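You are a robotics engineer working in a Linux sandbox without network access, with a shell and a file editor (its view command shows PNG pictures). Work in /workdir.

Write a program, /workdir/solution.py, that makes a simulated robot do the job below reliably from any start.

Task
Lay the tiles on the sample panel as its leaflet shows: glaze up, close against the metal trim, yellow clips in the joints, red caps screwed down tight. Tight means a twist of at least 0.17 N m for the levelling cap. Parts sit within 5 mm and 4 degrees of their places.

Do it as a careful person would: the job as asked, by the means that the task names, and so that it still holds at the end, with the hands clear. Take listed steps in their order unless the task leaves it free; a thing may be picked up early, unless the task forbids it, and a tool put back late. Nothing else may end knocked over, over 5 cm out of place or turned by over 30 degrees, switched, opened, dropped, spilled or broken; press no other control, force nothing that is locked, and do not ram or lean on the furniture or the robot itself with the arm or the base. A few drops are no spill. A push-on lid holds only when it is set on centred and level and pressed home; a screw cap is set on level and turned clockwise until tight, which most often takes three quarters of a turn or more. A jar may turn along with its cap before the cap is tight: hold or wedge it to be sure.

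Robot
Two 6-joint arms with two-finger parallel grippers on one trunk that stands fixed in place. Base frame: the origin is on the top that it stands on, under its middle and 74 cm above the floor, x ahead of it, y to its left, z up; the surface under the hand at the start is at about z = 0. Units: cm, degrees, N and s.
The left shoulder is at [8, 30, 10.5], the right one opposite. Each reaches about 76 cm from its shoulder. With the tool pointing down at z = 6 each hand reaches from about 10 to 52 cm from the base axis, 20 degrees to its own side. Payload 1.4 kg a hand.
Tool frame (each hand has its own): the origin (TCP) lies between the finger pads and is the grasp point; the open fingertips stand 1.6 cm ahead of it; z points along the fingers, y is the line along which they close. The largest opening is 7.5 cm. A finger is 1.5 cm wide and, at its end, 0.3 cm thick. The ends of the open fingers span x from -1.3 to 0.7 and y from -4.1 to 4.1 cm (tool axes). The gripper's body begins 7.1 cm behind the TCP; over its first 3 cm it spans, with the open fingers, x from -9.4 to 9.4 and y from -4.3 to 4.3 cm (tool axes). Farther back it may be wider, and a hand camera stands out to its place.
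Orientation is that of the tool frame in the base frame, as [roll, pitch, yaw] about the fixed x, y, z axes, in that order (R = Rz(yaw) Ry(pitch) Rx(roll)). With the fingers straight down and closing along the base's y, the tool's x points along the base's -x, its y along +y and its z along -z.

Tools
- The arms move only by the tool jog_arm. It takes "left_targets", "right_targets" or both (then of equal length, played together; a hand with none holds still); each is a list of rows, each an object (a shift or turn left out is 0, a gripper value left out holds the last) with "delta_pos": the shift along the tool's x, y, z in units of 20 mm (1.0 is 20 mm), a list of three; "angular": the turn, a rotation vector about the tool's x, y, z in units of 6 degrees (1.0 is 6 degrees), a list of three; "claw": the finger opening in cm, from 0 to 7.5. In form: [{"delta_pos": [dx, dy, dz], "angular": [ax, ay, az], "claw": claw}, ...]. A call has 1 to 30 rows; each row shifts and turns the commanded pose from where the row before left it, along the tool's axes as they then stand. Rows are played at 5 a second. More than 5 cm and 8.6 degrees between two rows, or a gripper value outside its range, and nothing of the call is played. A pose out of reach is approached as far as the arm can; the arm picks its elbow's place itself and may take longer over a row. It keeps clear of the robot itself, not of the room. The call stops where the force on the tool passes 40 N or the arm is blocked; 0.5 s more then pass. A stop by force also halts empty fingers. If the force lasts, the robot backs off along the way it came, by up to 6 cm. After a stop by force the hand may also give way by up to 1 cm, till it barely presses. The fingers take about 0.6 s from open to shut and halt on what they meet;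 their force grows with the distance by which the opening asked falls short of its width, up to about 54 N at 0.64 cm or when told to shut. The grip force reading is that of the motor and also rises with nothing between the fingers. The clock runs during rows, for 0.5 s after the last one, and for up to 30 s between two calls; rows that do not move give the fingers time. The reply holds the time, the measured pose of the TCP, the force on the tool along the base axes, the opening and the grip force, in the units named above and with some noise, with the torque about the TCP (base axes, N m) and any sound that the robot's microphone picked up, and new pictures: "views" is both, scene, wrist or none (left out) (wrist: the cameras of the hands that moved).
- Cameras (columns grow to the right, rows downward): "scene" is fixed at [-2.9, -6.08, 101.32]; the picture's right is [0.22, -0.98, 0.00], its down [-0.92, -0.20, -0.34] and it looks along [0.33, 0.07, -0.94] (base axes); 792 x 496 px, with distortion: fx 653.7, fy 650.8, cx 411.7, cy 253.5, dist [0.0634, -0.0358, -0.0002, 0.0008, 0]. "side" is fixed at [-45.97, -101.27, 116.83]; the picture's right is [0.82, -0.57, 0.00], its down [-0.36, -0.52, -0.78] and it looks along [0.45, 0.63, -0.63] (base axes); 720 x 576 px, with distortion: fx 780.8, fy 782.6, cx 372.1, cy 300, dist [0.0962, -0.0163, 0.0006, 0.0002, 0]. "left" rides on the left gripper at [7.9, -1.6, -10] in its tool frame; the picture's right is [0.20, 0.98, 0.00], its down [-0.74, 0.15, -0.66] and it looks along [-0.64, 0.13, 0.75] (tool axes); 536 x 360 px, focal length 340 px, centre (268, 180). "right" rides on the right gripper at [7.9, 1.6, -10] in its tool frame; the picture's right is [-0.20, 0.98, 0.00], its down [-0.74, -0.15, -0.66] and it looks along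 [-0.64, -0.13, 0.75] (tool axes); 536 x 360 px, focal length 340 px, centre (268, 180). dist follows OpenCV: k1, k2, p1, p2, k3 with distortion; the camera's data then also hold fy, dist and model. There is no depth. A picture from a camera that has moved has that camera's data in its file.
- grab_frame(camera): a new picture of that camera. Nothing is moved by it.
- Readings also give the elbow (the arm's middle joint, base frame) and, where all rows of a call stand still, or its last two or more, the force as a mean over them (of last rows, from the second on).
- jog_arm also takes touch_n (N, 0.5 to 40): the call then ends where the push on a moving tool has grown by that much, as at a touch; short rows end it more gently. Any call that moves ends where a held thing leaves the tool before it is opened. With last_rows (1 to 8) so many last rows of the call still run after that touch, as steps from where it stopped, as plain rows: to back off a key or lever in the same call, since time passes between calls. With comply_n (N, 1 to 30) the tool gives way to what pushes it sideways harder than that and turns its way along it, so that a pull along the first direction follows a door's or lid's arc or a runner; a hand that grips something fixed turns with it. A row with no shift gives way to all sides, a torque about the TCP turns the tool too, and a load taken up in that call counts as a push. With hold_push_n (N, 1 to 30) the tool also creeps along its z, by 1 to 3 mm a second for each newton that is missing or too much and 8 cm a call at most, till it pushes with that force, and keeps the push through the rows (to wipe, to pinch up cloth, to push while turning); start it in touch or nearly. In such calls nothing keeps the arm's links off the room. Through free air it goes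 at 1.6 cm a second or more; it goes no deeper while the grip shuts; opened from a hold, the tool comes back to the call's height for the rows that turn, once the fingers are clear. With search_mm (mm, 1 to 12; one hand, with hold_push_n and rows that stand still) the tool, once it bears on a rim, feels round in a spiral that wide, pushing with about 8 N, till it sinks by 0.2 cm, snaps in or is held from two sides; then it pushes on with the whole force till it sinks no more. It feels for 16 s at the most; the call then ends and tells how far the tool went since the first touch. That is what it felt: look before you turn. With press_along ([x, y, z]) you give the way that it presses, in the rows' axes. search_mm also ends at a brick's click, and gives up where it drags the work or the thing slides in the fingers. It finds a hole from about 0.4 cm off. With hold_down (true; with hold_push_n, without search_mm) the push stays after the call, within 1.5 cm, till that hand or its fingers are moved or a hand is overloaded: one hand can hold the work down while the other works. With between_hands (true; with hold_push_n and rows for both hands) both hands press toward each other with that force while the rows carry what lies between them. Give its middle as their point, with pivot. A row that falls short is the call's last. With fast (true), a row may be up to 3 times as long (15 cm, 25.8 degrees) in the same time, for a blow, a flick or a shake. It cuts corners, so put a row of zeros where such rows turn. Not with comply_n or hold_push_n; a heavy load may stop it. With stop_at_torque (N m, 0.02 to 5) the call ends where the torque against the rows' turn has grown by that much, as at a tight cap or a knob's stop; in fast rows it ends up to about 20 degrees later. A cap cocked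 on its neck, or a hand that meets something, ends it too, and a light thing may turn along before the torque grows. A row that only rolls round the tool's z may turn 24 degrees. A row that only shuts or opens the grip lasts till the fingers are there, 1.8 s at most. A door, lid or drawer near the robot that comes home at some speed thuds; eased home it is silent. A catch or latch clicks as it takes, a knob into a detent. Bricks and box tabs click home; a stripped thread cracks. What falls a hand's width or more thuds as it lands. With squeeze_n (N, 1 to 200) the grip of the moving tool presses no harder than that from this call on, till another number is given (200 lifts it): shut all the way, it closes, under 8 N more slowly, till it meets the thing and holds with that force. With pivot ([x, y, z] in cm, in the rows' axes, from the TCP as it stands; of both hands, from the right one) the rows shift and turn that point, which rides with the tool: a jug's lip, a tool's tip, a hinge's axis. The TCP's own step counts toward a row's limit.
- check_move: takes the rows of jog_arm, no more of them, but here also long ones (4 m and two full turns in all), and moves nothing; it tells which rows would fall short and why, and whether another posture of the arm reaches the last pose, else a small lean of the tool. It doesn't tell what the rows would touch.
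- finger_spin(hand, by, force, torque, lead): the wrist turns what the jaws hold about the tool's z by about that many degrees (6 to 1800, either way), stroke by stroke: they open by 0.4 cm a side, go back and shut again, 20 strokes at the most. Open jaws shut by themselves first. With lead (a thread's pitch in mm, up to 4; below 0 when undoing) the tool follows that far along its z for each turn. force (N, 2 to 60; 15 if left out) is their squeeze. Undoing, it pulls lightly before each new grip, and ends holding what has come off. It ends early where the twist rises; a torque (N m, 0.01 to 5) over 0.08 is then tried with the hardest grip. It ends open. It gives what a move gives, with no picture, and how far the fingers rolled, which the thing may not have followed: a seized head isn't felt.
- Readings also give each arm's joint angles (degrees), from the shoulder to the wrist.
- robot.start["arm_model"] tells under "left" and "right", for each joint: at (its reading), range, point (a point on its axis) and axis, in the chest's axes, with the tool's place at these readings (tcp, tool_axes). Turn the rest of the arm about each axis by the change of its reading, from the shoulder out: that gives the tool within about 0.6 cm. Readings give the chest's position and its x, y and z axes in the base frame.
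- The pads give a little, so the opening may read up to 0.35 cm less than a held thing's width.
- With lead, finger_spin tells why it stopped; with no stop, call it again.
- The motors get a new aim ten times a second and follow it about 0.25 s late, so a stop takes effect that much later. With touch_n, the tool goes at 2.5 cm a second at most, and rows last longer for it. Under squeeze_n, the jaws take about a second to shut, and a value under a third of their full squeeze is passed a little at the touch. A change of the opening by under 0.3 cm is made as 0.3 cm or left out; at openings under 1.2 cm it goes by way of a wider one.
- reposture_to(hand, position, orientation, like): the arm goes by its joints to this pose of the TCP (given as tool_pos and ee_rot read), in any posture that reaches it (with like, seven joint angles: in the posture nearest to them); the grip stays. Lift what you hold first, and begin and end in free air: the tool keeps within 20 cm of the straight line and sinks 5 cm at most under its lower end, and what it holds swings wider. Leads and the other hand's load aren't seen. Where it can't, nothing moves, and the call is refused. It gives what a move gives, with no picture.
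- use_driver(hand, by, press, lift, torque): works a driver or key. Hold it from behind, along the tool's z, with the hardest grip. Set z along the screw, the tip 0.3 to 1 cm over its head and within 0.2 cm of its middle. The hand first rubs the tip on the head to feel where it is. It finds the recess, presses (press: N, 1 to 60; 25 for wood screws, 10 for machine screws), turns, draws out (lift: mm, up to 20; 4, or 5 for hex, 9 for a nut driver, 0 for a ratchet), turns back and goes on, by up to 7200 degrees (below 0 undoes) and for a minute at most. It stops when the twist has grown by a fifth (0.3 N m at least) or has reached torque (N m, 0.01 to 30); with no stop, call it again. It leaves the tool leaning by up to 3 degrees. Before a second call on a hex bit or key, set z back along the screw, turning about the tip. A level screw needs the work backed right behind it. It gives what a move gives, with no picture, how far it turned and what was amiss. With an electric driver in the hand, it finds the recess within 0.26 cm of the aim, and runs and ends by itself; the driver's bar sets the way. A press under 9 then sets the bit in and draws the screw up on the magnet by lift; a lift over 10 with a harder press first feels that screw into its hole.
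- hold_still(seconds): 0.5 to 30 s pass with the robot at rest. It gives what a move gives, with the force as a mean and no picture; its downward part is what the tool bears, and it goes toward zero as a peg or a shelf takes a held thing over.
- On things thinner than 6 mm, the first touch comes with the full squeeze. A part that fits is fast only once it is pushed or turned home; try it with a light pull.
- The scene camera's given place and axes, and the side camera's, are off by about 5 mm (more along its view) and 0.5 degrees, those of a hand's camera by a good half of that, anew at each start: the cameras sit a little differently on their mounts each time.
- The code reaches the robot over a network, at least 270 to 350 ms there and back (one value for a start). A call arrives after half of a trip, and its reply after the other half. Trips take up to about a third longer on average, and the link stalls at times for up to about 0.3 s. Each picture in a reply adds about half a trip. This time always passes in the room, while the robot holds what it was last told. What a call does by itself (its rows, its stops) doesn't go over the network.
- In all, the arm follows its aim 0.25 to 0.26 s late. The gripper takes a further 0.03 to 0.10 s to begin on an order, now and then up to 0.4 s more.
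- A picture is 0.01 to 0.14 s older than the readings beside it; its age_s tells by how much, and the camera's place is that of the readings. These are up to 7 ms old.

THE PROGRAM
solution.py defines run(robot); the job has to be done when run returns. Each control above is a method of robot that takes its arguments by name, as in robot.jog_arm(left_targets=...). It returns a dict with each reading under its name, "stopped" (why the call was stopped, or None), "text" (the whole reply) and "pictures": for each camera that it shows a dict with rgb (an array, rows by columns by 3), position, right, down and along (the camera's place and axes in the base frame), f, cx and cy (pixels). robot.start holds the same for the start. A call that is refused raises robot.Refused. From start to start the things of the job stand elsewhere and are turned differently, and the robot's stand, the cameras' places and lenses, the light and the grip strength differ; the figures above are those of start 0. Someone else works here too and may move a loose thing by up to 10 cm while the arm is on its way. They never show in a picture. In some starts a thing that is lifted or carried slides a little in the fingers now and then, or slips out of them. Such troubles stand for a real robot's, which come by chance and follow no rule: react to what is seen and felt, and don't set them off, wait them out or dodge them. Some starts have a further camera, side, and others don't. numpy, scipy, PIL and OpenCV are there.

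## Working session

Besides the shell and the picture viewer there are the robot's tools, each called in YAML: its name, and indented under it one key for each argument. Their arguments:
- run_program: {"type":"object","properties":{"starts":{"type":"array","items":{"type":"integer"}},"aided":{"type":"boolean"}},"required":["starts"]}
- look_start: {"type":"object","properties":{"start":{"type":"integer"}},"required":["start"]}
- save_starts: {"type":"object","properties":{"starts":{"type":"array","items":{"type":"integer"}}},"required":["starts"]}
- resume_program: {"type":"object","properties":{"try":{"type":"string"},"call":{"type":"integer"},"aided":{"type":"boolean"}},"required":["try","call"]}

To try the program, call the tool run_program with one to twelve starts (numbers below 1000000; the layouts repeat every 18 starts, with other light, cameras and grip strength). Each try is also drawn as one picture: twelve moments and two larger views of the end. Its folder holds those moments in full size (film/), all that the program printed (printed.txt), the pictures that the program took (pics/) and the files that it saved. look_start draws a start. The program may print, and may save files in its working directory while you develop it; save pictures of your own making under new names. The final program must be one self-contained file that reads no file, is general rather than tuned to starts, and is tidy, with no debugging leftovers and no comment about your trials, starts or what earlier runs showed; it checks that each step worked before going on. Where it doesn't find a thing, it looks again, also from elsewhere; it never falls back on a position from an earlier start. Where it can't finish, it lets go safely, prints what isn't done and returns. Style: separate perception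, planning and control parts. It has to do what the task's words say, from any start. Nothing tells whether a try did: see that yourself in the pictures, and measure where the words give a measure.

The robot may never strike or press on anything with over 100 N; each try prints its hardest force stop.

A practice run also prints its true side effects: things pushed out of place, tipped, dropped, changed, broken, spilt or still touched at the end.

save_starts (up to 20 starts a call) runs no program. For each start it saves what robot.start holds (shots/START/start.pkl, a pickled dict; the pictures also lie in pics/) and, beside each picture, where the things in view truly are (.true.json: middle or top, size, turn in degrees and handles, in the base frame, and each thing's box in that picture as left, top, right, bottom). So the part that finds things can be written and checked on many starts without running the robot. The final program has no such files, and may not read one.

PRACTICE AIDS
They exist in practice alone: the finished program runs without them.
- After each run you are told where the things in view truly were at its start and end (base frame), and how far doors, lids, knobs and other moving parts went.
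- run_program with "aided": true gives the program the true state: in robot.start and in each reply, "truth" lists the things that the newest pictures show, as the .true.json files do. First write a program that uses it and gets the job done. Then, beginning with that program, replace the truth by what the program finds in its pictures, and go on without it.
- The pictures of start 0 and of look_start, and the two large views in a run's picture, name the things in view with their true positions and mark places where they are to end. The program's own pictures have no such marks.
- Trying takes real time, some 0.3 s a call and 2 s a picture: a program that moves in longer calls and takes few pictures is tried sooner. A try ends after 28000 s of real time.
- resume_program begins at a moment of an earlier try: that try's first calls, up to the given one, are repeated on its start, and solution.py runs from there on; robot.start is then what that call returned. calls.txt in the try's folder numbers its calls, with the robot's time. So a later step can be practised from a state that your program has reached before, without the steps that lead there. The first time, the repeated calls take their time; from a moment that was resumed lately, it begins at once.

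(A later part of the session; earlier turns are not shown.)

```bash
cd /workdir && cat src/70_job.py; cat dev/x1.py dev/hook.py dev/build.py dev/lg.sh
```

```text
# ======================================================================================
# The job
# ======================================================================================

class Job:
    """Works through the leaflet, checking each step and trying it again after a setback."""

    ATTEMPTS = 8
    TIGHT, TIGHT_ENOUGH = 0.38, 0.27
    AROUND_CAP = 2 * NECK_RADIUS + 1.8

    def __init__(self, robot):
        self.link = Link(robot)
        self.bench = Bench(Calibration(robot.start))
        self.planner, self.eyes = Planner(self.bench), Eyes(self.link, self.bench)
        self.arms = {hand: Arm(self.link, hand, self.planner) for hand in HANDS}
        self.slots, self.upset = leaflet(), False

    # ---- The whole ----

    def work(self):
        self.persist(self.prepare)
        for slot in self.slots:
            self.persist(self.fill, slot)

    def persist(self, step, *arguments):
        for _ in range(self.ATTEMPTS):
            try:
                if self.upset:
                    self.recover()
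                return step(*arguments)
            except Setback as setback:
                print(f"Setback: {setback}.")
                self.upset = True
        raise Setback("a step fails again and again")

    def fill(self, slot):
        set_down, finish = {"tile": (self.lay_tile, self.align_tile), "clip": (self.lay_clip, self.slide_clip),
                            "cap": (self.lay_cap, self.tighten)}[slot.kind.shape]
        arm = None if slot.part is not None else self.fetch(slot)
        if arm is not None:
            set_down(arm, slot)
        finish(slot)
        slot.done = True

    def recover(self):
        for arm in self.arms.values():
            self.free(arm)
        self.scan()
        self.upset = False

    def free(self, arm):
        """Gets a hand empty and clear of the work, whatever it was doing."""
        if arm.parked:
            return
        arm.relax()
        if arm.load is None and arm.opening > 1:
            arm.grip(min(arm.opening + 0.8, WIDEST))
        arm.rise(2.5)
        arm.command = arm.reading
        if arm.load is not None and arm.load.kind is not CLIP and arm.opening < 0.6:
            arm.let_go(sure=False)
        if arm.load is not None:
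            with contextlib.suppress(Setback):
                self.eyes.look(arm)
            self.put_aside(arm, arm.hand)

    def leave(self):
        """Ends with both hands empty and away from the work."""
        for arm in self.arms.values():
            for _ in range(3):
                with contextlib.suppress(Setback):
                    self.free(arm)
                    arm.park()

    # ---- Looking ----

    def use(self, hand):
        """That hand's arm, with the other one out of its way."""
        for other in HANDS:
            if other != hand:
                self.arms[other].park()
        return self.arms[hand]

    def scan(self, anew=False):
        """Looks over the whole bench with both arms aside."""
        for arm in self.arms.values():
            arm.park()
        view = self.eyes.scene(self.link.picture("scene"), self.arms.values())
        self.eyes.find_panel(view, anew)
        if anew:
            self.bench.board = self.bench.panel
        self.eyes.find_loose_parts(view)

    def prepare(self):
        """Finds the kit, and learns how each arm and its camera stand to the panel."""
        start = self.link.robot.start["pictures"]
        self.eyes.find_panel(self.eyes.scene(start["scene"], self.arms.values()), anew=True)
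        self.bench.board = self.bench.panel
        for hand, arm in self.arms.items():
            self.eyes.learn_mount(arm, start[hand])
        self.scan(anew=True)
        for hand in ("right", "left"):
            self.calibrate(self.use(hand))

    def calibrate(self, arm):
        side, seen = SIDE[arm.hand], 0
        stations = [(-11, 5, -10, 15), (-9, 2, -70, 15), (-12, 8, 30, 0), (-13, 0, -35, 30), (-8, 9, 0, 15)]
        for x, y, heading, lean in stations:
            target = apply(self.bench.panel, (x, PANEL_MIDDLE[1] + side * y, RIB_TOP))
            options = self.planner.viewpoints(arm.hand, target, side * heading * DEG, lean * DEG, 9.0)
            if options:
                arm.go_to(options[0][1], claw=WIDEST if seen == 0 else 4.0 / seen)
                seen += self.eyes.look(arm, learn_mount=True).shows_panel
            if seen == 3:
                return
        if seen == 0:
            raise Setback(f"the {arm.hand} hand does not see the panel")

    def views_of(self, point, distance):
        """Views of a point from near by, each from another side."""
        options = sorted(((cost + 0.04 * norm(point - arm.chain.base) + 0.5 * arm.parked, arm.hand, tool)
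                          for arm in self.arms.values()
                          for cost, tool in self.planner.viewpoints(arm.hand, point, distance=distance)),
                         key=lambda option: option[0])
        while options:
            _, hand, tool = options[0]
            arm = self.use(hand)
            arm.go_to(tool, claw=WIDEST)
            view = self.eyes.look(arm)
            self.eyes.detect(view)
            yield view
            options = [option for option in options if norm(step_between(tool, option[2])[3:]) > 40 * DEG]

    def inspect(self, part):
        """Measures a part from near by, or strikes it off the list if it is not there."""
        for view in itertools.islice(self.views_of(part.middle, 7.5), 3):
            if part.sure or part.kind.shape == "tile" and self.eyes.measure(view, part):
                return
        self.bench.parts.remove(part)

    def survey(self, kind):
        """Measures the loose parts of a kind; tiles on their rack are measured as they are taken."""
        while doubtful := [part for part in self.bench.loose(kind) if not (part.sure or self.bench.on_rack(part))]:
            self.inspect(doubtful[0])
        if not self.bench.loose(kind):
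            raise Setback(f"no loose {kind.name} is found")

    # ---- Fetching a part ----

    def fetch(self, slot):
        """Takes a part for the slot into a hand that can lay it, and gives that arm; gives None if
        a part lies there already."""
        waiting = [slot] + [other for other in self.slots if other.kind is slot.kind and other.part is None and other is not slot]
        for _ in range(4):
            self.survey(slot.kind)
            for part in self.bench.loose(slot.kind):
                if self.planner.nearly_laid(slot, part):
                    slot.part, part.slot = part, slot
                    return None
            part, hand, grip, relative = self.planner.choose(waiting)
            if hand is not None:
                return self.take(self.use(hand), part, grip, relative)
            self.make_reachable(part, self.planner.helper(slot))
        raise Setback(f"no {slot.kind.name} can be brought to its place")

    def make_reachable(self, part, helper):
        """Stands a part up or hands it over by way of the bench, or else clears the room around it."""
        neighbours = sorted((other for other in self.bench.parts if other.loose and norm(other.middle - part.middle) < 9),
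                            key=lambda other: norm(other.middle - part.middle))
        for other in neighbours:
            if not other.sure:
                return self.inspect(other)
        for other in neighbours:
            detour = self.planner.detour(other, helper)
            if detour is not None:
                return self.put_aside(self.take(self.use(detour[0]), other, *detour[1:]), helper)
        raise Setback(f"a {part.kind.name} lies where no hand can take it")

    def take(self, arm, part, grip, relative):
        hover = backed(part.pose @ relative, Planner.HOVER)
        arm.go_to(hover, claw=grip.opening)
        for _ in range(3):
            if not self.eyes.measure(self.eyes.look(arm), part):
                part.sure = False
                raise Setback(f"the {part.kind.name} is not where it was")
            tool = part.pose @ relative
            hover = backed(tool, Planner.HOVER)
            if norm(step_between(arm.tool, hover)[:3]) < 1.5:
                break
            arm.go_to(hover)
        arm.glide(hover, backed(tool, 1.2))
        arm.correct()
        arm.glide(tool, speed=0.6)
        arm.settle(tool, 0.12, tries=1)
        arm.grip(0.0)
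        if not grip.width - 0.5 < arm.opening < grip.width + 0.4:
            part.sure = False
            arm.grip(grip.opening)
            raise Setback(f"the fingers miss the {part.kind.name}")
        arm.load, arm.in_hand, arm.taken_at, part.held = part, inv(grip.pose), tool, True
        away = -0.5 * self.bench.panel[:3, 0] * (part.kind is CLIP and self.bench.on_panel(part.middle))
        arm.glide(shifted(tool, away), shifted(tool, away + 1.5 * EZ), speed=0.6)
        self.eyes.look(arm)
        return arm

    def put_aside(self, arm, helper):
        """Sets the held part down upright in a free place, or else back where it was."""
        part, opening = arm.load, min(arm.opening + 1.5, WIDEST)
        pose = self.planner.aside(arm.hand, part, inv(arm.in_hand), opening, helper)
        tool = arm.taken_at if pose is None else pose @ inv(arm.in_hand)
        arm.go_to(shifted(tool, 2 * EZ))
        arm.glide(shifted(tool, 0.7 * EZ))
        arm.correct()
        arm.glide(shifted(tool, -0.2 * EZ), speed=0.3, wait=1)
        arm.relax()
        arm.let_go(sure=False)
        arm.grip(opening)
        arm.rise(3.0)

    def bring(self, arm, slot, offset):
        """Carries the held part to an offset from where it is to be set down, and measures there
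        how it is held. Gives the pose to set it down in, in the panel's frame."""
        local = None
        for _ in range(3):
            option = self.planner.lay(arm.hand, slot, inv(arm.in_hand), arm.opening, Obstacles(self.bench, slot.beneath()), 0.1)
            if option is None:
                raise Setback(f"the {slot.kind.name} cannot be laid as it is held")
            local, former = inv(self.bench.panel) @ option[1], local
            off = step_between(self.bench.panel @ shifted(local, offset), arm.load.pose)
            if former is not None and norm(off[:3]) < 1.0 and norm(off[3:]) < 6 * DEG:
                return local
            arm.go_to(self.holding(arm, shifted(local, offset)))
            self.eyes.look(arm)
        raise Setback(f"the {slot.kind.name} does not come to its place")

    def holding(self, arm, local):
        """The tool's pose that gives the held part this pose in the panel's frame."""
        return self.bench.panel @ local @ inv(arm.in_hand)

    def release(self, arm, slot, level, opening):
        """Lets go of a part that stands level in its slot, or short of it."""
        part = slot.part = arm.load
        arm.let_go(sure=True)
        part.pose, part.slot = flat_pose(np.r_[part.pose[:2, 3], level], yaw_of(part.pose)), slot
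        arm.grip(opening)

    def vacate(self, slot):
        """Counts the slot's part as loose again, and gives the setback to raise."""
        slot.part.slot, slot.part.sure, slot.part, slot.done = None, False, None, False
        return Setback(f"the {slot} is not seen where it was laid")

    # ---- Tiles ----

    def lay_tile(self, arm, slot):
        """Sets the tile down a finger's room short of its place."""
        local = self.bring(arm, slot, 1.6 * EZ)
        arm.correct()
        arm.glide(self.holding(arm, shifted(local, 0.4 * EZ)), speed=0.5)
        arm.settle(self.holding(arm, shifted(local, 0.4 * EZ)), 0.15, tries=1)
        arm.glide(self.holding(arm, shifted(local, -0.1 * EZ)), speed=0.3, wait=1)
        arm.relax()
        self.release(arm, slot, RIB_TOP, TILE[0] + 0.7)
        arm.rise(1.8)

    def align_tile(self, slot):
        for _ in range(2):
            self.push_home(slot, 0)
            self.push_home(slot, 1)
            shift, turn = self.bench.offset(slot, slot.part)
            if shift[0] > -0.25 and abs(turn) < 1.5 * DEG:
                return
        if shift[0] < -0.45 or abs(turn) > 3 * DEG:
            raise Setback(f"the {slot} lies askew")

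    def push_home(self, slot, axis):
        """Pushes a tile or clip with shut fingers towards the far trim (axis 0) or the left trim
        (axis 1), until a look across that axis shows it at its place."""
        part, within = slot.part, ((0.6, 0.3 * (slot.kind is CLIP), 0), (0.25, 1.2, 0))[axis]
        leads = (0.0, 0.7) if part.kind is CLIP else (0.35, (1.4, 1.7)[axis])
        extra, expected = 0.35 * (part.kind is CLIP or (slot.row, slot.column)[axis] == 0), None
        for tolerance in (0.12, 0.18, 0.24, 0.32, 0.38):
            arm, direction, touching, _ = self.plan_push(slot, axis, self.arms.values())
            self.use(arm.hand).go_to(shifted(touching, 2.5 * EZ - 0.6 * direction), claw=0.0)
            if self.eyes.locate(self.eyes.look(arm), part, within)[axis] > 0.08:
                raise self.vacate(slot)
            if part.kind is CLIP and abs(self.bench.offset(slot, part)[0][1]) > 0.3:
                raise self.vacate(slot)
            _, direction, touching, gap = self.plan_push(slot, axis, [arm])
            if gap < tolerance:
                return
            extra += 0.0 if expected is None else np.clip(gap - expected, 0, 0.3)
            arm.correct()
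            arm.glide(shifted(touching, 1.2 * EZ - 0.6 * direction), shifted(touching, -0.6 * direction), speed=0.7)
            arm.correct()
            expected = arm.advance(shifted(touching, (gap + extra) * direction), direction, *leads)
            part.pose = shifted(part.pose, min(-self.bench.offset(slot, part)[0][axis], gap + extra - expected) * direction)
            arm.rise(2.0, -0.5 * direction)
        raise Setback(f"the {slot} does not come to its place")

    def plan_push(self, slot, axis, arms):
        """The arm and direction of a push, the tool's pose at first touch, and the way to go from there.
        A tile that lies askew is pushed nearer to the end that lags."""
        part, panel = slot.part, self.bench.panel
        shift, turn = self.bench.offset(slot, part)
        gap, aside = -shift[axis], 0.0
        if part.kind.shape == "tile" and axis == 0 and abs(turn) > 0.8 * DEG:
            aside = np.clip(21 * turn / max(gap, 0.01), -5.5, 5.5)
        size = STEM if part.kind is CLIP else TILE
        contact = part.pose[:3, 3] + panel[:3, :3] @ rotation(turn * EZ) @ (aside * EY - np.eye(3)[axis] * size / 2)
        gap += aside * turn
        for arm in sorted(arms, key=lambda arm: arm.parked):
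            tool = self.planner.pusher(arm.hand, part, contact, panel[:3, axis], max(0.0, gap), arm.tool)
            if tool is not None:
                return arm, panel[:3, axis], tool, gap
        raise Setback(f"the {slot} cannot be reached for a push")

    # ---- Clips ----

    def lay_clip(self, arm, slot):
        """Sets the clip down with one side of its foot on the rib beside its lane, so that the other
        side drops into the lane. Takes it again, moves it over until that side meets the opposite rib,
        and lets it fall flat."""
        local = shifted(self.bring(arm, slot, np.array([0, 0.3, 1.6])), (0, 0.3, RIB_TOP - SLAB_TOP + 0.1))
        across, tool = self.bench.panel[:3, 1], self.holding(arm, local)
        arm.correct()
        arm.glide(tool, speed=0.4)
        arm.settle(tool, 0.12, tries=1)
        self.release(arm, slot, SLAB_TOP, 0.9)
        slot.part.pose = self.bench.panel @ make_pose((local[0, 3], *slot.pose[1:3, 3]))
        arm.grip(0.0)
        arm.glide(shifted(tool, -0.85 * across), shifted(tool, -0.45 * across), speed=0.25)
        arm.grip(1.4)
        arm.rise(3.2)

    def slide_clip(self, slot):
        self.push_home(slot, 0)

    # ---- Caps ----

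    def lay_cap(self, arm, slot):
        """Lowers the cap over the stem, circling a little if it catches, until it rests on the thread."""
        local = self.bring(arm, slot, (STEM_TOP - TILE_TOP + 0.9) * EZ)
        local[:2, 3] = (local + inv(self.bench.panel) @ slot.under.part.pose)[:2, 3] / 2

        def at(level):
            return self.holding(arm, shifted(local, (level - TILE_TOP) * EZ))

        arm.correct()
        arm.glide(at(STEM_TOP + 0.4), speed=0.5)
        arm.settle(at(STEM_TOP + 0.4))
        for level in np.linspace(STEM_TOP, THREAD_START - 0.3, 4)[1:]:
            for radius in (0.0, 0.3, 0.6):
                circle = [shifted(at(level), offset) for offset in ring(radius, 0, 6) if radius]
                arm.glide(*circle, at(level), speed=0.35, wait=1)
                if (arm.tool @ arm.in_hand)[2, 3] < max(level, THREAD_START) + 0.4:
                    break
            else:
                raise Setback("the cap does not go over the stem")
        arm.relax()
        self.release(arm, slot, THREAD_START, self.AROUND_CAP)

    def check_cap(self, arm, slot):
        """The level of a cap's underside, by a look at it."""
        if self.eyes.locate(self.eyes.look(arm), slot.part, (0.25, 0.25, 0.85)).max() > 0.3:
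            raise self.vacate(slot)
        if norm(self.bench.offset(slot, slot.part)[0][:2]) > 0.8:
            raise self.vacate(slot)
        return slot.part.pose[2, 3]

    def tighten(self, slot):
        """Screws the cap down stroke by stroke until the twist shows that it is tight."""
        hand, lean, headings = self.planner.strokes(slot, self.AROUND_CAP)
        arm = self.use(hand)
        arm.go_to(screwing(slot.part.pose[:3, 3], slot.part.pose[2, 3] + 0.3, headings[0], lean), claw=self.AROUND_CAP)
        level = np.clip(self.check_cap(arm, slot), TILE_TOP, THREAD_START)
        screw = Screwing(arm, slot.part.pose[:3, 3], level, lean, headings)
        peak, strained = 0.0, 0
        while peak < (self.TIGHT if strained < 3 else self.TIGHT_ENOUGH):
            if screw.turned > 4.5 * 360 * DEG:
                raise Setback(f"the {slot} does not become tight")
            screw.take_hold(self.AROUND_CAP)
            if screw.stroke():
                peak = max(peak, screw.strain(self.TIGHT))
                strained += peak > 0.15
            screw.ease_off(self.AROUND_CAP)
            slot.part.pose[2, 3] = screw.level
        if self.check_cap(arm, slot) > TILE_TOP + 0.45:
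            raise Setback(f"the {slot} binds above the tiles")
        arm.rise(2.0)


def run(robot):
    job = Job(robot)
    try:
        job.work()
    except Setback as setback:
        print(f"Giving up: {setback}.")
    job.leave()
    undone = [str(slot) for slot in job.slots if not slot.done]
    print("Not done: " + "; ".join(undone) + "." if undone else "All tiles, clips and caps are in place.")
def run(robot):
    job=make_job(robot)
    try:
        try:
            if not RESUME:job.persist(job.prepare);checkpoint('prepared')
            for slot in job.slots:
                if not slot.done:job.persist(job.fill,slot)
        except Setback as s:print('Giving up',s)
        job.leave();print('done',sum(s.done for s in job.slots))
    except Exception:P_(traceback.format_exc())
    dump()
# ---- dev hook ----
import pickle,os,time,traceback,sys,types,base64,zlib
np.set_printoptions(precision=2,suppress=True,linewidth=220)
SHOTS=[];JOB=[None];CALLS=[0];TRACE=[]
def T_():return JOB[0].link.readings.get('time',0)
LOG=[]
def P_(*a):LOG.append(' '.join(('[%d %.0f] '%(CALLS[0],T_())+' '.join(map(str,a))).split()).replace('[ ','[').replace(' ]',']'))
def sdeg(s):return np.r_[s[:3],s[3:]/DEG]
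def truth_local(reply,kind,guess):
    th=reply.get('truth') or []
    if isinstance(th,dict):th=th.get('things',[])
    pn=[t for t in th if 'panel' in t['name']]
    if pn:JOB[0].tp=flat_pose((*pn[0]['centre'][:2],0),(pn[0]['yaw']+90)*DEG)@make_pose((8.6,15.3,0))
    c=[t for t in th if kind.name.split()[0] in t['name']]
    if not c or not hasattr(JOB[0],'tp'):return ''
    L=[apply(inv(JOB[0].tp),t['centre']) for t in c];g=apply(inv(JOB[0].bench.panel)@guess,(0,0,kind.corners[:,2].max()/2))
    i=int(np.argmin([norm(l-g) for l in L]));return 'est-true %s true %s yaw %.0f tilt %d'%(g-L[i],L[i],c[i]['yaw'],c[i]['tilt'])
_call=Link.call
def call(self,control,**k):
    CALLS[0]+=1;cm={h:a.command for h,a in JOB[0].arms.items()};r=_call(self,control,**k)
    if r.get('stopped'):P_('STOP',r['stopped'])
    TRACE.append((CALLS[0],control,k,{a:b for a,b in r.items() if a not in('pictures',)},cm))
    if r.get('pictures'):self.last=r
    return r
Link.call=call
_look=Eyes.look
def look(self,arm,**k):
    before=arm.tool;ih=arm.in_hand.copy();rec=dict(hand=arm.hand,before=before,in_hand0=ih,load=arm.load and arm.load.kind.name,panel0=self.bench.panel,parts=[(p.kind.name,p.pose.copy(),p.sure,p.slot is not None,p.held) for p in self.bench.parts])
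    try:v=_look(self,arm,**k)
    finally:
        rec.update(call=CALLS[0],reply=self.link.last,opening=arm.opening,mount=self.mounts.get(arm.hand),tool=arm.tool,panel=self.bench.panel,in_hand=arm.in_hand,angles=arm.angles,reading=arm.reading);SHOTS.append(rec)
    rec['after']=rec['parts'];f=getattr(v,'panel_fit',None);o='look#%d %s'%(len(SHOTS)-1,arm.hand[0])
    if f:o+=' panel %d/%d %s corr %s'%(f.agreed,f.looked,'' if v.shows_panel else 'REJ',sdeg(step_between(inv(rec['panel0'])@before,inv(self.bench.panel)@arm.tool)))
    if arm.load is not None:o+=' | held %d/%d d %s %s'%(v.load_fit.agreed,v.load_fit.looked,sdeg(step_between(ih,arm.in_hand)),truth_local(self.link.last,arm.load.kind,arm.load.pose))
    P_(o);return v
Eyes.look=look
_measure=Eyes.measure
def measure(self,view,part,*a,**k):
    b=part.pose;ok=_measure(self,view,part,*a,**k);f=view.part_fit;SHOTS[-1]['after']=[(p.kind.name,p.pose.copy(),p.sure,p.slot is not None,p.held) for p in self.bench.parts]
    P_('  measure',part.kind.name,ok,'%d/%d'%(f.agreed,f.looked),'d',sdeg(step_between(b,f.pose)),truth_local(self.link.last,part.kind,f.pose),'tilt %.0f'%(tilt_of(f.pose)/DEG));return ok
Eyes.measure=measure
_locate=Eyes.locate
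def locate(self,view,part,*a,**k):
    b=part.pose;sd=_locate(self,view,part,*a,**k);f=view.part_fit;SHOTS[-1]['after']=[(p.kind.name,p.pose.copy(),p.sure,p.slot is not None,p.held) for p in self.bench.parts];e=JOB[0].bench.offset(part.slot,part)
    P_('  locate',part.kind.name,'sd',sd,'%d/%d'%(f.agreed,f.looked),'d',step_between(b,f.pose)[:2],truth_local(self.link.last,part.kind,f.pose),'ERR %s %.1f'%(e[0][:3 if part.kind is CAP else 2],e[1]/DEG));return sd
Eyes.locate=locate
_note=Bench.note
def note(self,kind,pose,sure):
    if sure:P_('  detect',kind.name,pose[:3,3],'tilt %.0f'%(tilt_of(pose)/DEG),truth_local(JOB[0].link.last,kind,pose))
    return _note(self,kind,pose,sure)
Bench.note=note
_adv=Arm.advance
def advance(self,tool,d,*a,**k):
    r=_adv(self,tool,d,*a,**k);P_('  advance short %.2f'%r,'lag',sdeg(step_between(self.reading,self.command)),'F',self.link.readings[self.hand+'_ft_force']);return r
Arm.advance=advance
_relax=Arm.relax
def relax(self,*a,**k):
    P_('  relax lag',sdeg(step_between(self.reading,self.command)),'F',self.link.readings[self.hand+'_ft_force'],'load at',(inv(JOB[0].bench.panel)@self.tool@self.in_hand)[:3,3]);return _relax(self,*a,**k)
Arm.relax=relax
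_print=print
def print(*a,**k):P_('PRINT',*a)
_strain=Screwing.strain
def strain(self,*a):
    h=self.heading;r=_strain(self,*a);P_('  strain from %.0f to %.0f turned %.0f peak %.2f'%(h/DEG,self.heading/DEG,self.turned/DEG,r));return r
Screwing.strain=strain
_fill=Job.fill
def fill(self,slot):
    _fill(self,slot);checkpoint(str(slot))
Job.fill=fill
_take=Job.take
def take(self,arm,part,grip,rel):
    P_('take',part.kind.name,arm.hand,part.pose[:3,3],'lean %.0f'%(-np.arcsin(grip.pose[2,0])/DEG),'w',grip.width);return _take(self,arm,part,grip,rel)
Job.take=take
_aside=Job.put_aside
def put_aside(self,arm,h):
    p=arm.load;_aside(self,arm,h);P_('put aside',p.kind.name,p.pose[:3,3],'tilt %.0f'%(tilt_of(p.pose)/DEG))
Job.put_aside=put_aside
_flp=Eyes.find_loose_parts
def flp(self,view):
    _flp(self,view);P_('scan',' '.join('%s%s(%.0f,%.0f,%.1f)'%(p.kind.name[:2],'' if p.sure else '?',*p.pose[:3,3]) for p in self.bench.parts if p.loose))
Eyes.find_loose_parts=flp
def state_of(job):
    b=job.bench;c=b.calibration
    return dict(calls=CALLS[0],state=c.state,cov=c.covariance,seen=c.last_seen_from,board=b.board,mounts=job.eyes.mounts,given=job.eyes.given_mounts,readings={k:v for k,v in job.link.readings.items() if k not in('pictures','truth')},
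      parts=[(KINDS.index(p.kind),{k:v for k,v in vars(p).items() if k not in('kind','slot')},job.slots.index(p.slot) if p.slot else None) for p in b.parts],
      slots=[{k:v for k,v in vars(s).items() if k not in('kind','part','pose','under')} for s in job.slots],
      arms={h:(a.command,a.trim,b.parts.index(a.load) if a.load else None,a.in_hand) for h,a in job.arms.items()},
      start={k:job.link.robot.start[k] for k in('arm_model','chest position','chest axes')} if not hasattr(job,'start0') else job.start0)
def restore(job,d):
    b=job.bench;c=b.calibration;CALLS[0]=d['calls'];job.start0=d['start'];job.eyes.given_mounts=d['given']
    c.state,c.covariance,c.last_seen_from,b.board,job.eyes.mounts=d['state'],d['cov'],d['seen'],d['board'],d['mounts']
    for s,v in zip(job.slots,d['slots']):vars(s).update(v)
    for k,v,s in d['parts']:
        p=Part(KINDS[k],v['pose']);vars(p).update(v);b.parts.append(p)
        if s is not None:p.slot=job.slots[s];p.slot.part=p;p.slot.done=d['slots'][s].get('done',True)
    for h,(cm,tr,l,ih) in d['arms'].items():
        a=job.arms[h];a.command,a.trim,a.in_hand=cm,tr,ih;a.load=None if l is None else b.parts[l]
def checkpoint(name):
    P_('== checkpoint',name);pickle.dump(state_of(JOB[0]),open('ck_%03d.pkl'%CALLS[0],'wb'))
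def make_job(robot):
    d=pickle.loads(zlib.decompress(base64.b64decode(RESUME))) if RESUME else None
    if d:
        for k,v in d['start'].items():robot.start[k]=v
        if 'left' not in (robot.start.get('pictures') or {}) or 'right' not in robot.start['pictures']:
            robot.start['pictures']={h:dict(rgb=np.zeros((9,9,3)),f=1,cx=0,cy=0,right=EX,down=EY,along=EZ,position=EX) for h in HANDS}
        for k,v in d['readings'].items():robot.start.setdefault(k,v)
    job=JOB[0]=Job(robot);job.link.last=robot.start
    if d:restore(job,d)
    return job
def dump():
    open('log.txt','w').write('\n'.join(LOG)+'\n');_print('\n'.join(l[:150] for l in LOG[-1:]));pickle.dump(SHOTS,open('shots.pkl','wb'));pickle.dump(TRACE,open('trace.pkl','wb'))
import sys,glob,base64,zlib
# build.py final | build.py script.py [checkpoint.pkl]
s=''.join(open(f).read() for f in sorted(glob.glob('/workdir/src/*.py'))).rstrip()+'\n'
if sys.argv[1]=='final':s=''.join(l for l in s.splitlines(True) if '#dev' not in l)
else:
    s+='\nRESUME=%r\n'%(base64.b64encode(zlib.compress(open(sys.argv[2],'rb').read())).decode() if len(sys.argv)>2 else None)
    s+=open('/workdir/dev/hook.py').read()+open(sys.argv[1]).read()
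compile(s,'s','exec');open('/workdir/solution.py','w').write(s)
#!/bin/bash
# lg.sh run [first_call [last_call]]: compact log
awk -v a=${2:-0} -v b=${3:-99999} '{n=substr($1,2)+0; if(n>=a&&n<=b)print}' /workdir/runs/$1/log.txt | grep -v "look#[0-9]* . panel [^|R]*$" | grep -v "look#[0-9]* .$" | sed -e 's/panel [^R]* | held/held/' -e 's/ yaw \(-\?[0-9]*\) tilt 0/ \1/' | cut -c1-${W:-170}
```

resume_program:
  try: "016_start0"
  call: 221
  aided: true

```text
start 0: the program ran to its end; ended at 1381 s after 422 calls; force stops 0; side effects: none; picture: runs/021_start0/film.png
truly, at the start (base frame, cm): tile sample panel middle [38.5, 9.5, 2.7], turned -90.0 degrees; green brick tile middle [46.0, 37.0, 2.2], turned -90.0 degrees; white brick tile middle [46.0, -18.0, 2.2], turned -90.0 degrees; white brick tile middle [37.8, -18.0, 2.2], turned -90.0 degrees; green brick tile middle [37.8, 37.0, 2.2], turned -90.0 degrees; green brick tile middle [29.6, 37.0, 2.2], turned -90.0 degrees; white brick tile middle [29.6, -18.0, 2.2], turned -90.0 degrees; levelling clip middle [19.6, 35.0, 2.9], turned 61.0 degrees; levelling clip middle [23.0, 27.5, 2.9], turned -90.0 degrees; levelling clip middle [24.2, 22.5, 2.9], turned -28.0 degrees; levelling clip middle [17.9, 17.9, 2.5], turned 113.0 degrees; levelling cap middle [18.3, 5.3, 2.1], turned -112.0 degrees; levelling cap middle [18.7, -2.3, 2.2], turned -138.0 degrees; levelling cap middle [23.0, -8.5, 2.4], turned -90.0 degrees; levelling cap middle [11.9, -15.2, 1.5], turned 164.0 degrees; tile sample kit board middle [34.5, 9.5, 0.9], turned -90.0 degrees
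truly, at the end (base frame, cm): tile sample panel middle [38.5, 9.6, 2.7], turned -90.0 degrees; green brick tile middle [33.7, 17.2, 3.9], turned 89.0 degrees; white brick tile middle [44.2, 2.2, 3.9], turned -89.0 degrees; white brick tile middle [33.6, 2.0, 3.9], turned -91.0 degrees; green brick tile middle [39.0, 1.8, 3.9], turned 93.0 degrees; green brick tile middle [44.5, 17.3, 3.9], turned 90.0 degrees; white brick tile middle [39.2, 17.2, 3.9], turned -88.0 degrees; levelling clip middle [41.5, 5.0, 5.1], turned -90.0 degrees; levelling clip middle [36.5, 14.2, 5.1], turned -93.0 degrees; levelling clip middle [41.8, 20.2, 5.1], turned -92.0 degrees; levelling clip middle [36.3, -1.1, 5.1], turned 88.0 degrees; levelling cap middle [36.5, 14.2, 5.8], turned -72.0 degrees; levelling cap middle [41.8, 20.2, 5.8], turned -100.0 degrees; levelling cap middle [41.5, 5.0, 5.8], turned -78.0 degrees; levelling cap middle [36.3, -1.1, 5.8], turned -180.0 degrees; wax tin middle [23.0, 73.5, 1.0], turned -90.0 degrees
[643 1381] PRINT done 14
```

```bash
cd /workdir && W=190 dev/lg.sh 021_start0
```

```text
[221 435] take clip left [23.5 28.14 0.9] lean -0 w 0.2
[223 440] look#0 l panel 47/68 REJ corr [-0.04 -0.11 0.17 0.26 0.05 -0.03]
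[223 440] measure clip True 65/88 d [-0.16 -0.04 -0. -0.05 -0.04 -0.4] est-true [-0.01 0.13 -0.] true [-24.1 2.7 2.9] -90 tilt 0
[228 448] look#1 l held 68/70 d [-0. 0.03 -0.07 -0.12 -0.63 -0.1] est-true [-0.02 0.15 0.09] true [-24.2 2.7 4.1] -90
[230 452] look#2 l held 64/71 d [0.06 -0.02 -0.11 -0.05 -0.24 0.] est-true [-0.06 0.1 0.21] true [-13.3 -10.4 6.7] -90
[238 464] locate clip sd [0.02 0.02 0.02] 68/79 d [0.05 -0.05] est-true [0.07 0.05 0.03] true [-13.1 -10.7 5.1] -90 ERR [-2.55 -0.05] 0.1
[242 473] advance short 0.06 lag [0.67 -0.13 0.13 -0.01 -0.38 -0.11] F [-1.2, -0.6, -0.1]
[245 478] locate clip sd [0.02 0.03 0.02] 39/59 d [0.22 -0.01] est-true [0.04 0.04 0.03] true [-10.3 -10.7 5.1] -90 ERR [0.22 -0.06] 0.4
[245 478] == checkpoint clip of row 2, left
[246 484] take clip right [18.88 17.98 0.32] lean 10 w 0.2
[249 493] look#5 r panel 50/74 REJ corr [0.02 -0.04 -0.03 -0.06 -0.04 -0.]
[249 493] measure clip True 82/96 d [-0.06 0.6 0.53 1.54 0.68 -0.08] est-true [0.03 0.17 0.28] true [-29.2 -6.9 2.5] yaw 113 tilt 16 tilt 15
[254 500] look#6 r panel 28/41 REJ corr [0. -0. -0. -0. -0. -0.] | held 71/71 d [-0.01 -0.01 -0.33 0.19 -0.56 0.11] est-true [0.1 0.08 0.34] true [-29.2 -6.9 3.8] yaw 113 tilt 16
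[256 505] look#7 r held 72/72 d [0.05 0. -0.08 -0.22 0.07 -0.1] est-true [-0.05 0.01 0.06] true [-13.2 -25.7 6.6] yaw 90 tilt 2
[265 520] locate clip sd [0.02 0.02 0.02] 69/77 d [0.06 0.05] est-true [0.08 0.15 0.03] true [-13.1 -26. 5.1] 90 ERR [-2.54 0.05] 0.0
[269 528] advance short 0.02 lag [0.3 0.11 0.05 -0. 0.07 0.04] F [-2.2, -0.5, -0.6]
[272 533] locate clip sd [0.02 0.02 0.02] 40/53 d [0.2 -0.02] est-true [0.12 0.13 0.03] true [-10.4 -26. 5.1] 90 ERR [0.2 0.03] -0.1
[272 533] == checkpoint clip of row 2, right
[273 540] take green tile left [46.12 37.88 1.7] lean 8 w 5.0
[275 544] measure green tile True 89/89 d [0.08 -0.26 -0.13 0.06 -0.05 -0.03] est-true [-0.1 0.09 -0.18] true [-1.1 12.2 2.2] -90 tilt 0
[280 552] look#11 l | held 59/59 d [-0.07 -0.03 0.05 0.6 -1.14 0.03] est-true [-0.14 0.1 -0.19] true [-1.3 12.2 2.9] yaw -90 tilt 1
[283 562] look#12 l held 59/59 d [0.03 0.01 0.03 -0.45 -0.2 -0.04] est-true [-0.09 0.25 -0.05] true [-14.5 -8.4 5.4] yaw 91 tilt 1
[285 565] relax lag [0.29 -0.13 -0.12 0.17 -0.21 -0.37] F [-0.1, -0.1, 1.0] load at [-14.33 -8.36 3.53]
[290 572] locate green tile sd [0.02 0.02 0.02] 61/61 d [-0. -0.] est-true [-0.06 0.28 -0.03] true [-14.3 -8.6 3.9] 91 ERR [-1.23 -0.79] 0.4
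[294 580] advance short -0.07 lag [0.93 -0.24 -0.08 -0.02 -0.84 -0.11] F [-2.5, -0.1, 1.2]
[297 584] locate green tile sd [0.02 0.02 0.02] 54/59 d [-0.06 -0.] est-true [0.01 0.08 -0.02] true [-13.2 -8.4 3.9] 90 ERR [-0.06 -0.79] -0.3
[299 588] locate green tile sd [0.02 0.03 0.02] 83/84 d [-0.02 -0.01] est-true [-0.02 0.06 -0.02] true [-13.2 -8.4 3.9] 90 ERR [-0.09 -0.81] -0.0
[307 601] advance short 0.05 lag [0.23 1.63 -0.35 3.7 0.31 -0.09] F [0.3, -3.4, 1.0]
[310 605] locate green tile sd [0.02 0.03 0.02] 84/85 d [-0.01 0.03] est-true [-0.03 0.1 -0.02] true [-13.2 -7.6 3.9] 90 ERR [-0.1 0.03] 0.2
[310 605] == checkpoint green tile of row 3, left
[311 611] take white tile right [38.12 -17.88 1.7] lean 8 w 5.0
[313 616] measure white tile True 97/97 d [-0.02 0.32 0.01 0.01 -0. 0.52] est-true [-0.17 -0.05 -0.04] true [-9.3 -42.8 2.2] -90 tilt 0
[318 624] look#18 r | held 63/63 d [-0.09 0.02 -0.04 0.08 -0.51 0.1] est-true [-0.16 -0.1 -0.1] true [-9.6 -42.8 3.1] yaw -90 tilt 1
[320 629] look#19 r panel 28/45 REJ corr [0.01 0.01 0. 0.01 -0. 0.] | held 63/63 d [0.06 0. -0.01 -0.17 -0.13 0.07] est-true [-0.08 -0.16 0.07] true [-14.4 -23.7 5.1] yaw -90 tilt 1
[322 633] relax lag [0.07 0.13 0.04 -0. -0.37 0.11] F [0.4, 1.0, 0.8] load at [-14.25 -23.58 3.6]
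[327 640] locate white tile sd [0.02 0.02 0.02] 63/64 d [0. 0.] est-true [-0.11 -0.12 -0.02] true [-14.1 -23.5 3.9] -91 ERR [-1.08 -0.79] -0.5
[330 646] advance short 0.03 lag [0.62 0.12 -0.26 -0.1 -0.69 0.06] F [-2.8, -1.8, 0.4]
[333 650] locate white tile sd [0.02 0.02 0.02] 61/61 d [-0.26 -0.] est-true [-0.02 -0.12 -0.02] true [-13.4 -23.5 3.9] -88 ERR [-0.29 -0.79] 1.8
[336 657] advance short -0.01 lag [0.5 0.06 -0.3 0.23 -0.39 0.12] F [-1.2, -0.8, -0.6]
[339 661] locate white tile sd [0.02 0.02 0.02] 62/62 d [-0.01 0.01] est-true [-0.04 -0.11 -0.01] true [-13.1 -23.5 3.9] -90 ERR [-0.01 -0.78] 0.5
[341 665] locate white tile sd [0.02 0.03 0.02] 42/76 d [-0.06 0.1] est-true [-0.1 -0.01 -0.02] true [-13.1 -23.5 3.9] -90 ERR [-0.07 -0.68] 0.4
[344 671] advance short 0.05 lag [0.23 0.62 -0.3 0.49 -0.51 -0.12] F [-1.1, -3.0, 0.9]
[347 675] locate white tile sd [0.02 0.02 0.02] 77/77 d [0.05 -0.36] est-true [-0.05 -0.04 -0.02] true [-13.1 -23.2 3.9] -90 ERR [-0.02 -0.41] 0.0
[349 680] advance short -0.03 lag [0.15 0.44 -0.25 -0.01 0.18 0.05] F [-0.6, -1.4, 0.9]
[352 683] locate white tile sd [0.02 0.02 0.02] 75/75 d [-0.04 0.04] est-true [-0.09 0.01 -0.02] true [-13.1 -22.8 3.9] -91 ERR [-0.06 0.04] -0.5
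[352 683] == checkpoint white tile of row 3, right
[354 688] detect cap [19.19 5.75 0.78] tilt 20 est-true [-0.03 -0.02 0.08] true [-28.8 -19.5 2.1] yaw -111 tilt 20
[356 691] detect cap [19.8 -1.77 0.95] tilt 27 est-true [0.02 0.07 0.1] true [-28.4 -27.1 2.2] yaw -138 tilt 26
[358 694] detect cap [19.86 -1.75 0.82] tilt 26 est-true [0.08 0.1 -0.04] true [-28.4 -27.1 2.2] yaw -138 tilt 26
[358 694] detect cap [23.5 -7.95 0.9] tilt 0 est-true [0.07 0.08 -0.] true [-24.1 -33.3 2.4] -90
[360 698] detect cap [12.45 -14.78 -0.] tilt 0 est-true [0.1 -0.01 -0.] true [-35.2 -40. 1.5] 164
[360 698] detect cap [23.5 -8. 0.9] tilt 0 est-true [0.07 0.03 -0.] true [-24.1 -33.3 2.4] -90
[361 706] take cap left [19.86 -1.75 0.82] lean -0 w 2.5
[363 713] look#30 l panel 43/88 REJ corr [0.01 -0.01 0.01 -0.1 0.1 -0.03]
[363 713] measure cap True 101/107 d [-0.13 -0.24 0.51 -0.41 0.09 0.11] est-true [-0.05 -0.13 0.48] true [-28.4 -27.1 2.2] yaw -138 tilt 26 tilt 26
[368 721] look#31 l panel 22/44 REJ corr [0. -0. 0. -0. 0. -0.] | held 64/80 d [-0.04 -0.02 0.04 1.07 0.86 0.01] est-true [0.02 -0.1 0.53] true [-28.3 -27. 3.1] yaw -139 tilt 27
[370 726] look#32 l panel 23/27 REJ corr [0. -0. 0. -0.01 0.01 -0.] | held 56/79 d [-0.03 0.03 0.1 -1.23 2.21 0.02] est-true [0.07 0.18 -0.15] true [-5.5 -4.7 9.8] yaw -118 tilt 2
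[372 729] look#33 l held 55/81 d [0.02 0. 0.04 -0.42 0.39 -0.] est-true [0.08 0.01 -0.2] true [-5.6 -4.7 9.8] yaw -79 tilt 3
[376 737] relax lag [0.37 -0.15 -0.24 0.22 -0.02 0.15] F [-0.4, 0.1, 3.5] load at [-5.19 -4.55 5.06]
[380 745] locate cap sd [0.01 0.02 0.04] 89/116 d [0.04 -0.07] est-true [0.02 0.04 0.02] true [-5.2 -4.6 6.7] -78 ERR [-0. 0.04 0.89] -19.6
[412 845] STOP stopped in row 5 (left hand): the torque grew by the amount asked; the commanded pose is now the measured one
[421 859] strain from 68 to 51 turned 1126 peak 0.39
[423 861] locate cap sd [0.03 0.06 0.07] 51/83 d [-0.08 -0.01] est-true [0.04 0.13 0.] true [-5.3 -4.7 5.8] -101 ERR [-0.08 0.03 -0.03] -18.7
[424 863] == checkpoint cap of row 1, left
[424 863] take cap left [23.5 -8. 0.9] lean 12 w 2.5
[426 869] measure cap True 101/111 d [-0.12 -0.12 0.04 0.12 0.08 -2.72] est-true [-0.05 0.02 0.03] true [-24.1 -33.4 2.4] -90 tilt 0
[432 878] look#37 l held 63/83 d [0.08 0. -0.3 0.11 0.37 -0.02] est-true [-0.09 0.08 0.1] true [-24.2 -33.3 3.5] yaw -90 tilt 1
[434 883] look#38 l panel 15/22 REJ corr [0.07 -0.04 0.19 -0.07 -0.09 0.04] | held 60/83 d [-0.02 0. -0.08 -0.3 -1.3 0.03] est-true [-0.02 0.21 0.08] true [-5.1 -20.2 9.7] yaw -56 tilt 1
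[439 892] relax lag [-0.11 0.03 -0.28 -0.31 -0.02 -0.34] F [0.8, 0.1, 3.8] load at [-5.14 -19.9 5.2]
[443 900] locate cap sd [0.01 0.03 0.04] 81/124 d [0.06 -0.15] est-true [0.1 0.08 0.17] true [-5.2 -20.1 6.7] -56 ERR [0.08 -0.12 1.04] -39.6
[481 1007] STOP stopped in row 4 (left hand): the torque grew by the amount asked; the commanded pose is now the measured one
[489 1020] strain from 51 to 36 turned 1120 peak 0.38
[491 1021] locate cap sd [0.02 0.02 0.03] 81/125 d [-0.24 0.13] est-true [0.06 0.12 0.01] true [-5.4 -20. 5.8] -80 ERR [-0.16 0.01 -0.02] -40.3
[492 1024] == checkpoint cap of row 1, right
[492 1024] take cap left [19.19 5.75 0.78] lean -0 w 2.5
[494 1030] measure cap True 92/104 d [-0.09 0.03 0.03 -0.47 0.5 -1.01] est-true [-0.11 0.16 0.11] true [-28.8 -19.6 2.1] yaw -112 tilt 20 tilt 20
[499 1037] look#42 l held 65/81 d [0.04 -0.02 0.09 0.7 1. 0.02] est-true [-0.02 0.14 0.09] true [-28.9 -19.5 3.1] yaw -112 tilt 20
[501 1042] look#43 l held 51/82 d [-0.03 0.01 0.07 0.46 1.31 0.02] est-true [-0.08 0.13 0.03] true [-10.4 -10.9 10.1] yaw -89 tilt 1
[503 1044] look#44 l held 50/82 d [-0.03 0.01 0.16 -0.02 2.22 -0.] est-true [0.02 0.02 -0.17] true [-10.5 -10.8 9.8] yaw -69 tilt 2
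[505 1047] look#45 l held 57/80 d [-0.03 0.03 -0.02 -1.72 -1.74 0.02] est-true [0.1 0.08 -0.15] true [-10.6 -10.7 9.6] yaw -49 tilt 3
[505 1047] PRINT Setback: the cap does not come to its place.
[505 1047] relax lag [0.03 0.03 0.06 0.07 -0.42 0.29] F [0.4, -0.7, 1.3] load at [-10.45 -10.59 7.95]
[508 1050] look#46 l held 54/80 d [-0.01 -0. 0.02 0.1 0.35 0.01] est-true [0.12 0.09 -0.14] true [-10.7 -10.6 12.1] yaw -49 tilt 4
[511 1058] relax lag [-0.1 0.05 -0.64 0.31 0.16 -0.63] F [1.1, -1.1, 4.3] load at [-24.74 -19.92 1.02]
[514 1062] put aside cap [22.77 5.37 1.07] tilt 0
[516 1068] scan ca?(23,5,0.9) ca(12,-15,-0.0)
[518 1075] detect cap [22.85 5.54 0.9] tilt 0 est-true [-0.04 0.09 0.] true [-24.6 -19.8 2.4] -89
[518 1075] take cap left [22.85 5.54 0.9] lean -0 w 2.5
[520 1078] measure cap True 98/106 d [-0.04 0.03 0.02 -0.02 0.06 -0.24] est-true [-0.07 0.13 0.02] true [-24.6 -19.8 2.4] -89 tilt 0
[525 1086] look#49 l held 67/78 d [-0.13 0.01 0. 0.5 0.97 -0.01] est-true [-0.02 0.09 -0.08] true [-24.7 -19.7 3.4] -89
[527 1090] look#50 l held 53/78 d [-0.01 -0. 0.11 -0.03 3.7 0.] est-true [0.06 0.01 -0.21] true [-10.6 -10.8 10.1] yaw -69 tilt 2
[529 1092] look#51 l held 59/78 d [-0.04 0.02 0. -1.02 -2.53 0.01] est-true [0.18 0.1 -0.16] true [-10.7 -10.8 9.6] yaw -49 tilt 5
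[534 1101] relax lag [0.11 -0.03 -0.26 -0.26 -0.16 -0.39] F [0.9, -0.8, 4.4] load at [-10.44 -10.6 5.04]
[538 1110] locate cap sd [0.01 0.03 0.04] 91/120 d [0.01 -0.03] est-true [-0.07 0.09 0.12] true [-10.4 -10.7 6.7] -49 ERR [0. -0.01 0.99] -20.7
[568 1206] STOP stopped in row 6 (left hand): the torque grew by the amount asked; the commanded pose is now the measured one
[575 1218] strain from 59 to 48 turned 1129 peak 0.42
[577 1219] locate cap sd [0.01 0.02 0.04] 87/119 d [-0.14 0.02] est-true [-0.01 0.1 0.06] true [-10.6 -10.7 5.8] -72 ERR [-0.13 0. 0.03] -19.8
[578 1222] == checkpoint cap of row 2, left
[578 1222] take cap left [12.45 -14.78 -0.] lean 12 w 2.5
[580 1227] measure cap True 90/112 d [-0.2 -0.25 0.38 0.09 0.09 -0.59] est-true [-0.12 -0.14 0.38] true [-35.2 -40.1 1.5] 164 tilt 0
[585 1235] look#55 l | held 64/83 d [0.1 -0.03 -0.23 0.87 0.16 -0.03] est-true [-0.14 -0.01 0.63] true [-35.2 -40. 2.4] 163
[587 1239] look#56 l panel 33/56 REJ corr [0. -0. -0. 0. 0. -0.] | held 64/84 d [-0.03 0.02 -0.08 -0.59 -1.53 0.] est-true [0.1 0.17 0.27] true [-10.5 -26.1 9.] yaw -155 tilt 1
[593 1249] relax lag [-0.05 0.02 -0.41 0.16 -0.25 -0.77] F [-0.2, -0.6, 3.1] load at [-10.45 -25.92 5.35]
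[597 1257] locate cap sd [0.01 0.03 0.03] 87/127 d [-0.11 -0.02] est-true [-0.06 0.06 0.1] true [-10.5 -26. 6.7] -157 ERR [-0.08 -0.04 0.97] -39.8
[628 1354] STOP stopped in row 4 (left hand): the torque grew by the amount asked; the commanded pose is now the measured one
[636 1367] strain from 43 to 29 turned 1118 peak 0.46
[638 1368] locate cap sd [0.02 0.02 0.03] 87/126 d [-0.26 0.03] est-true [-0.02 0.09 0.07] true [-10.8 -26. 5.8] -180 ERR [-0.34 -0.01 0.04] -39.7
[639 1371] == checkpoint cap of row 2, right
[639 1371] relax lag [-0.06 -0.06 0.22 0.02 -0.23 -0.46] F [-1.1, 0.5, -0.3] load at [-11.49 -25.83 5.94]
[643 1381] PRINT done 14
```

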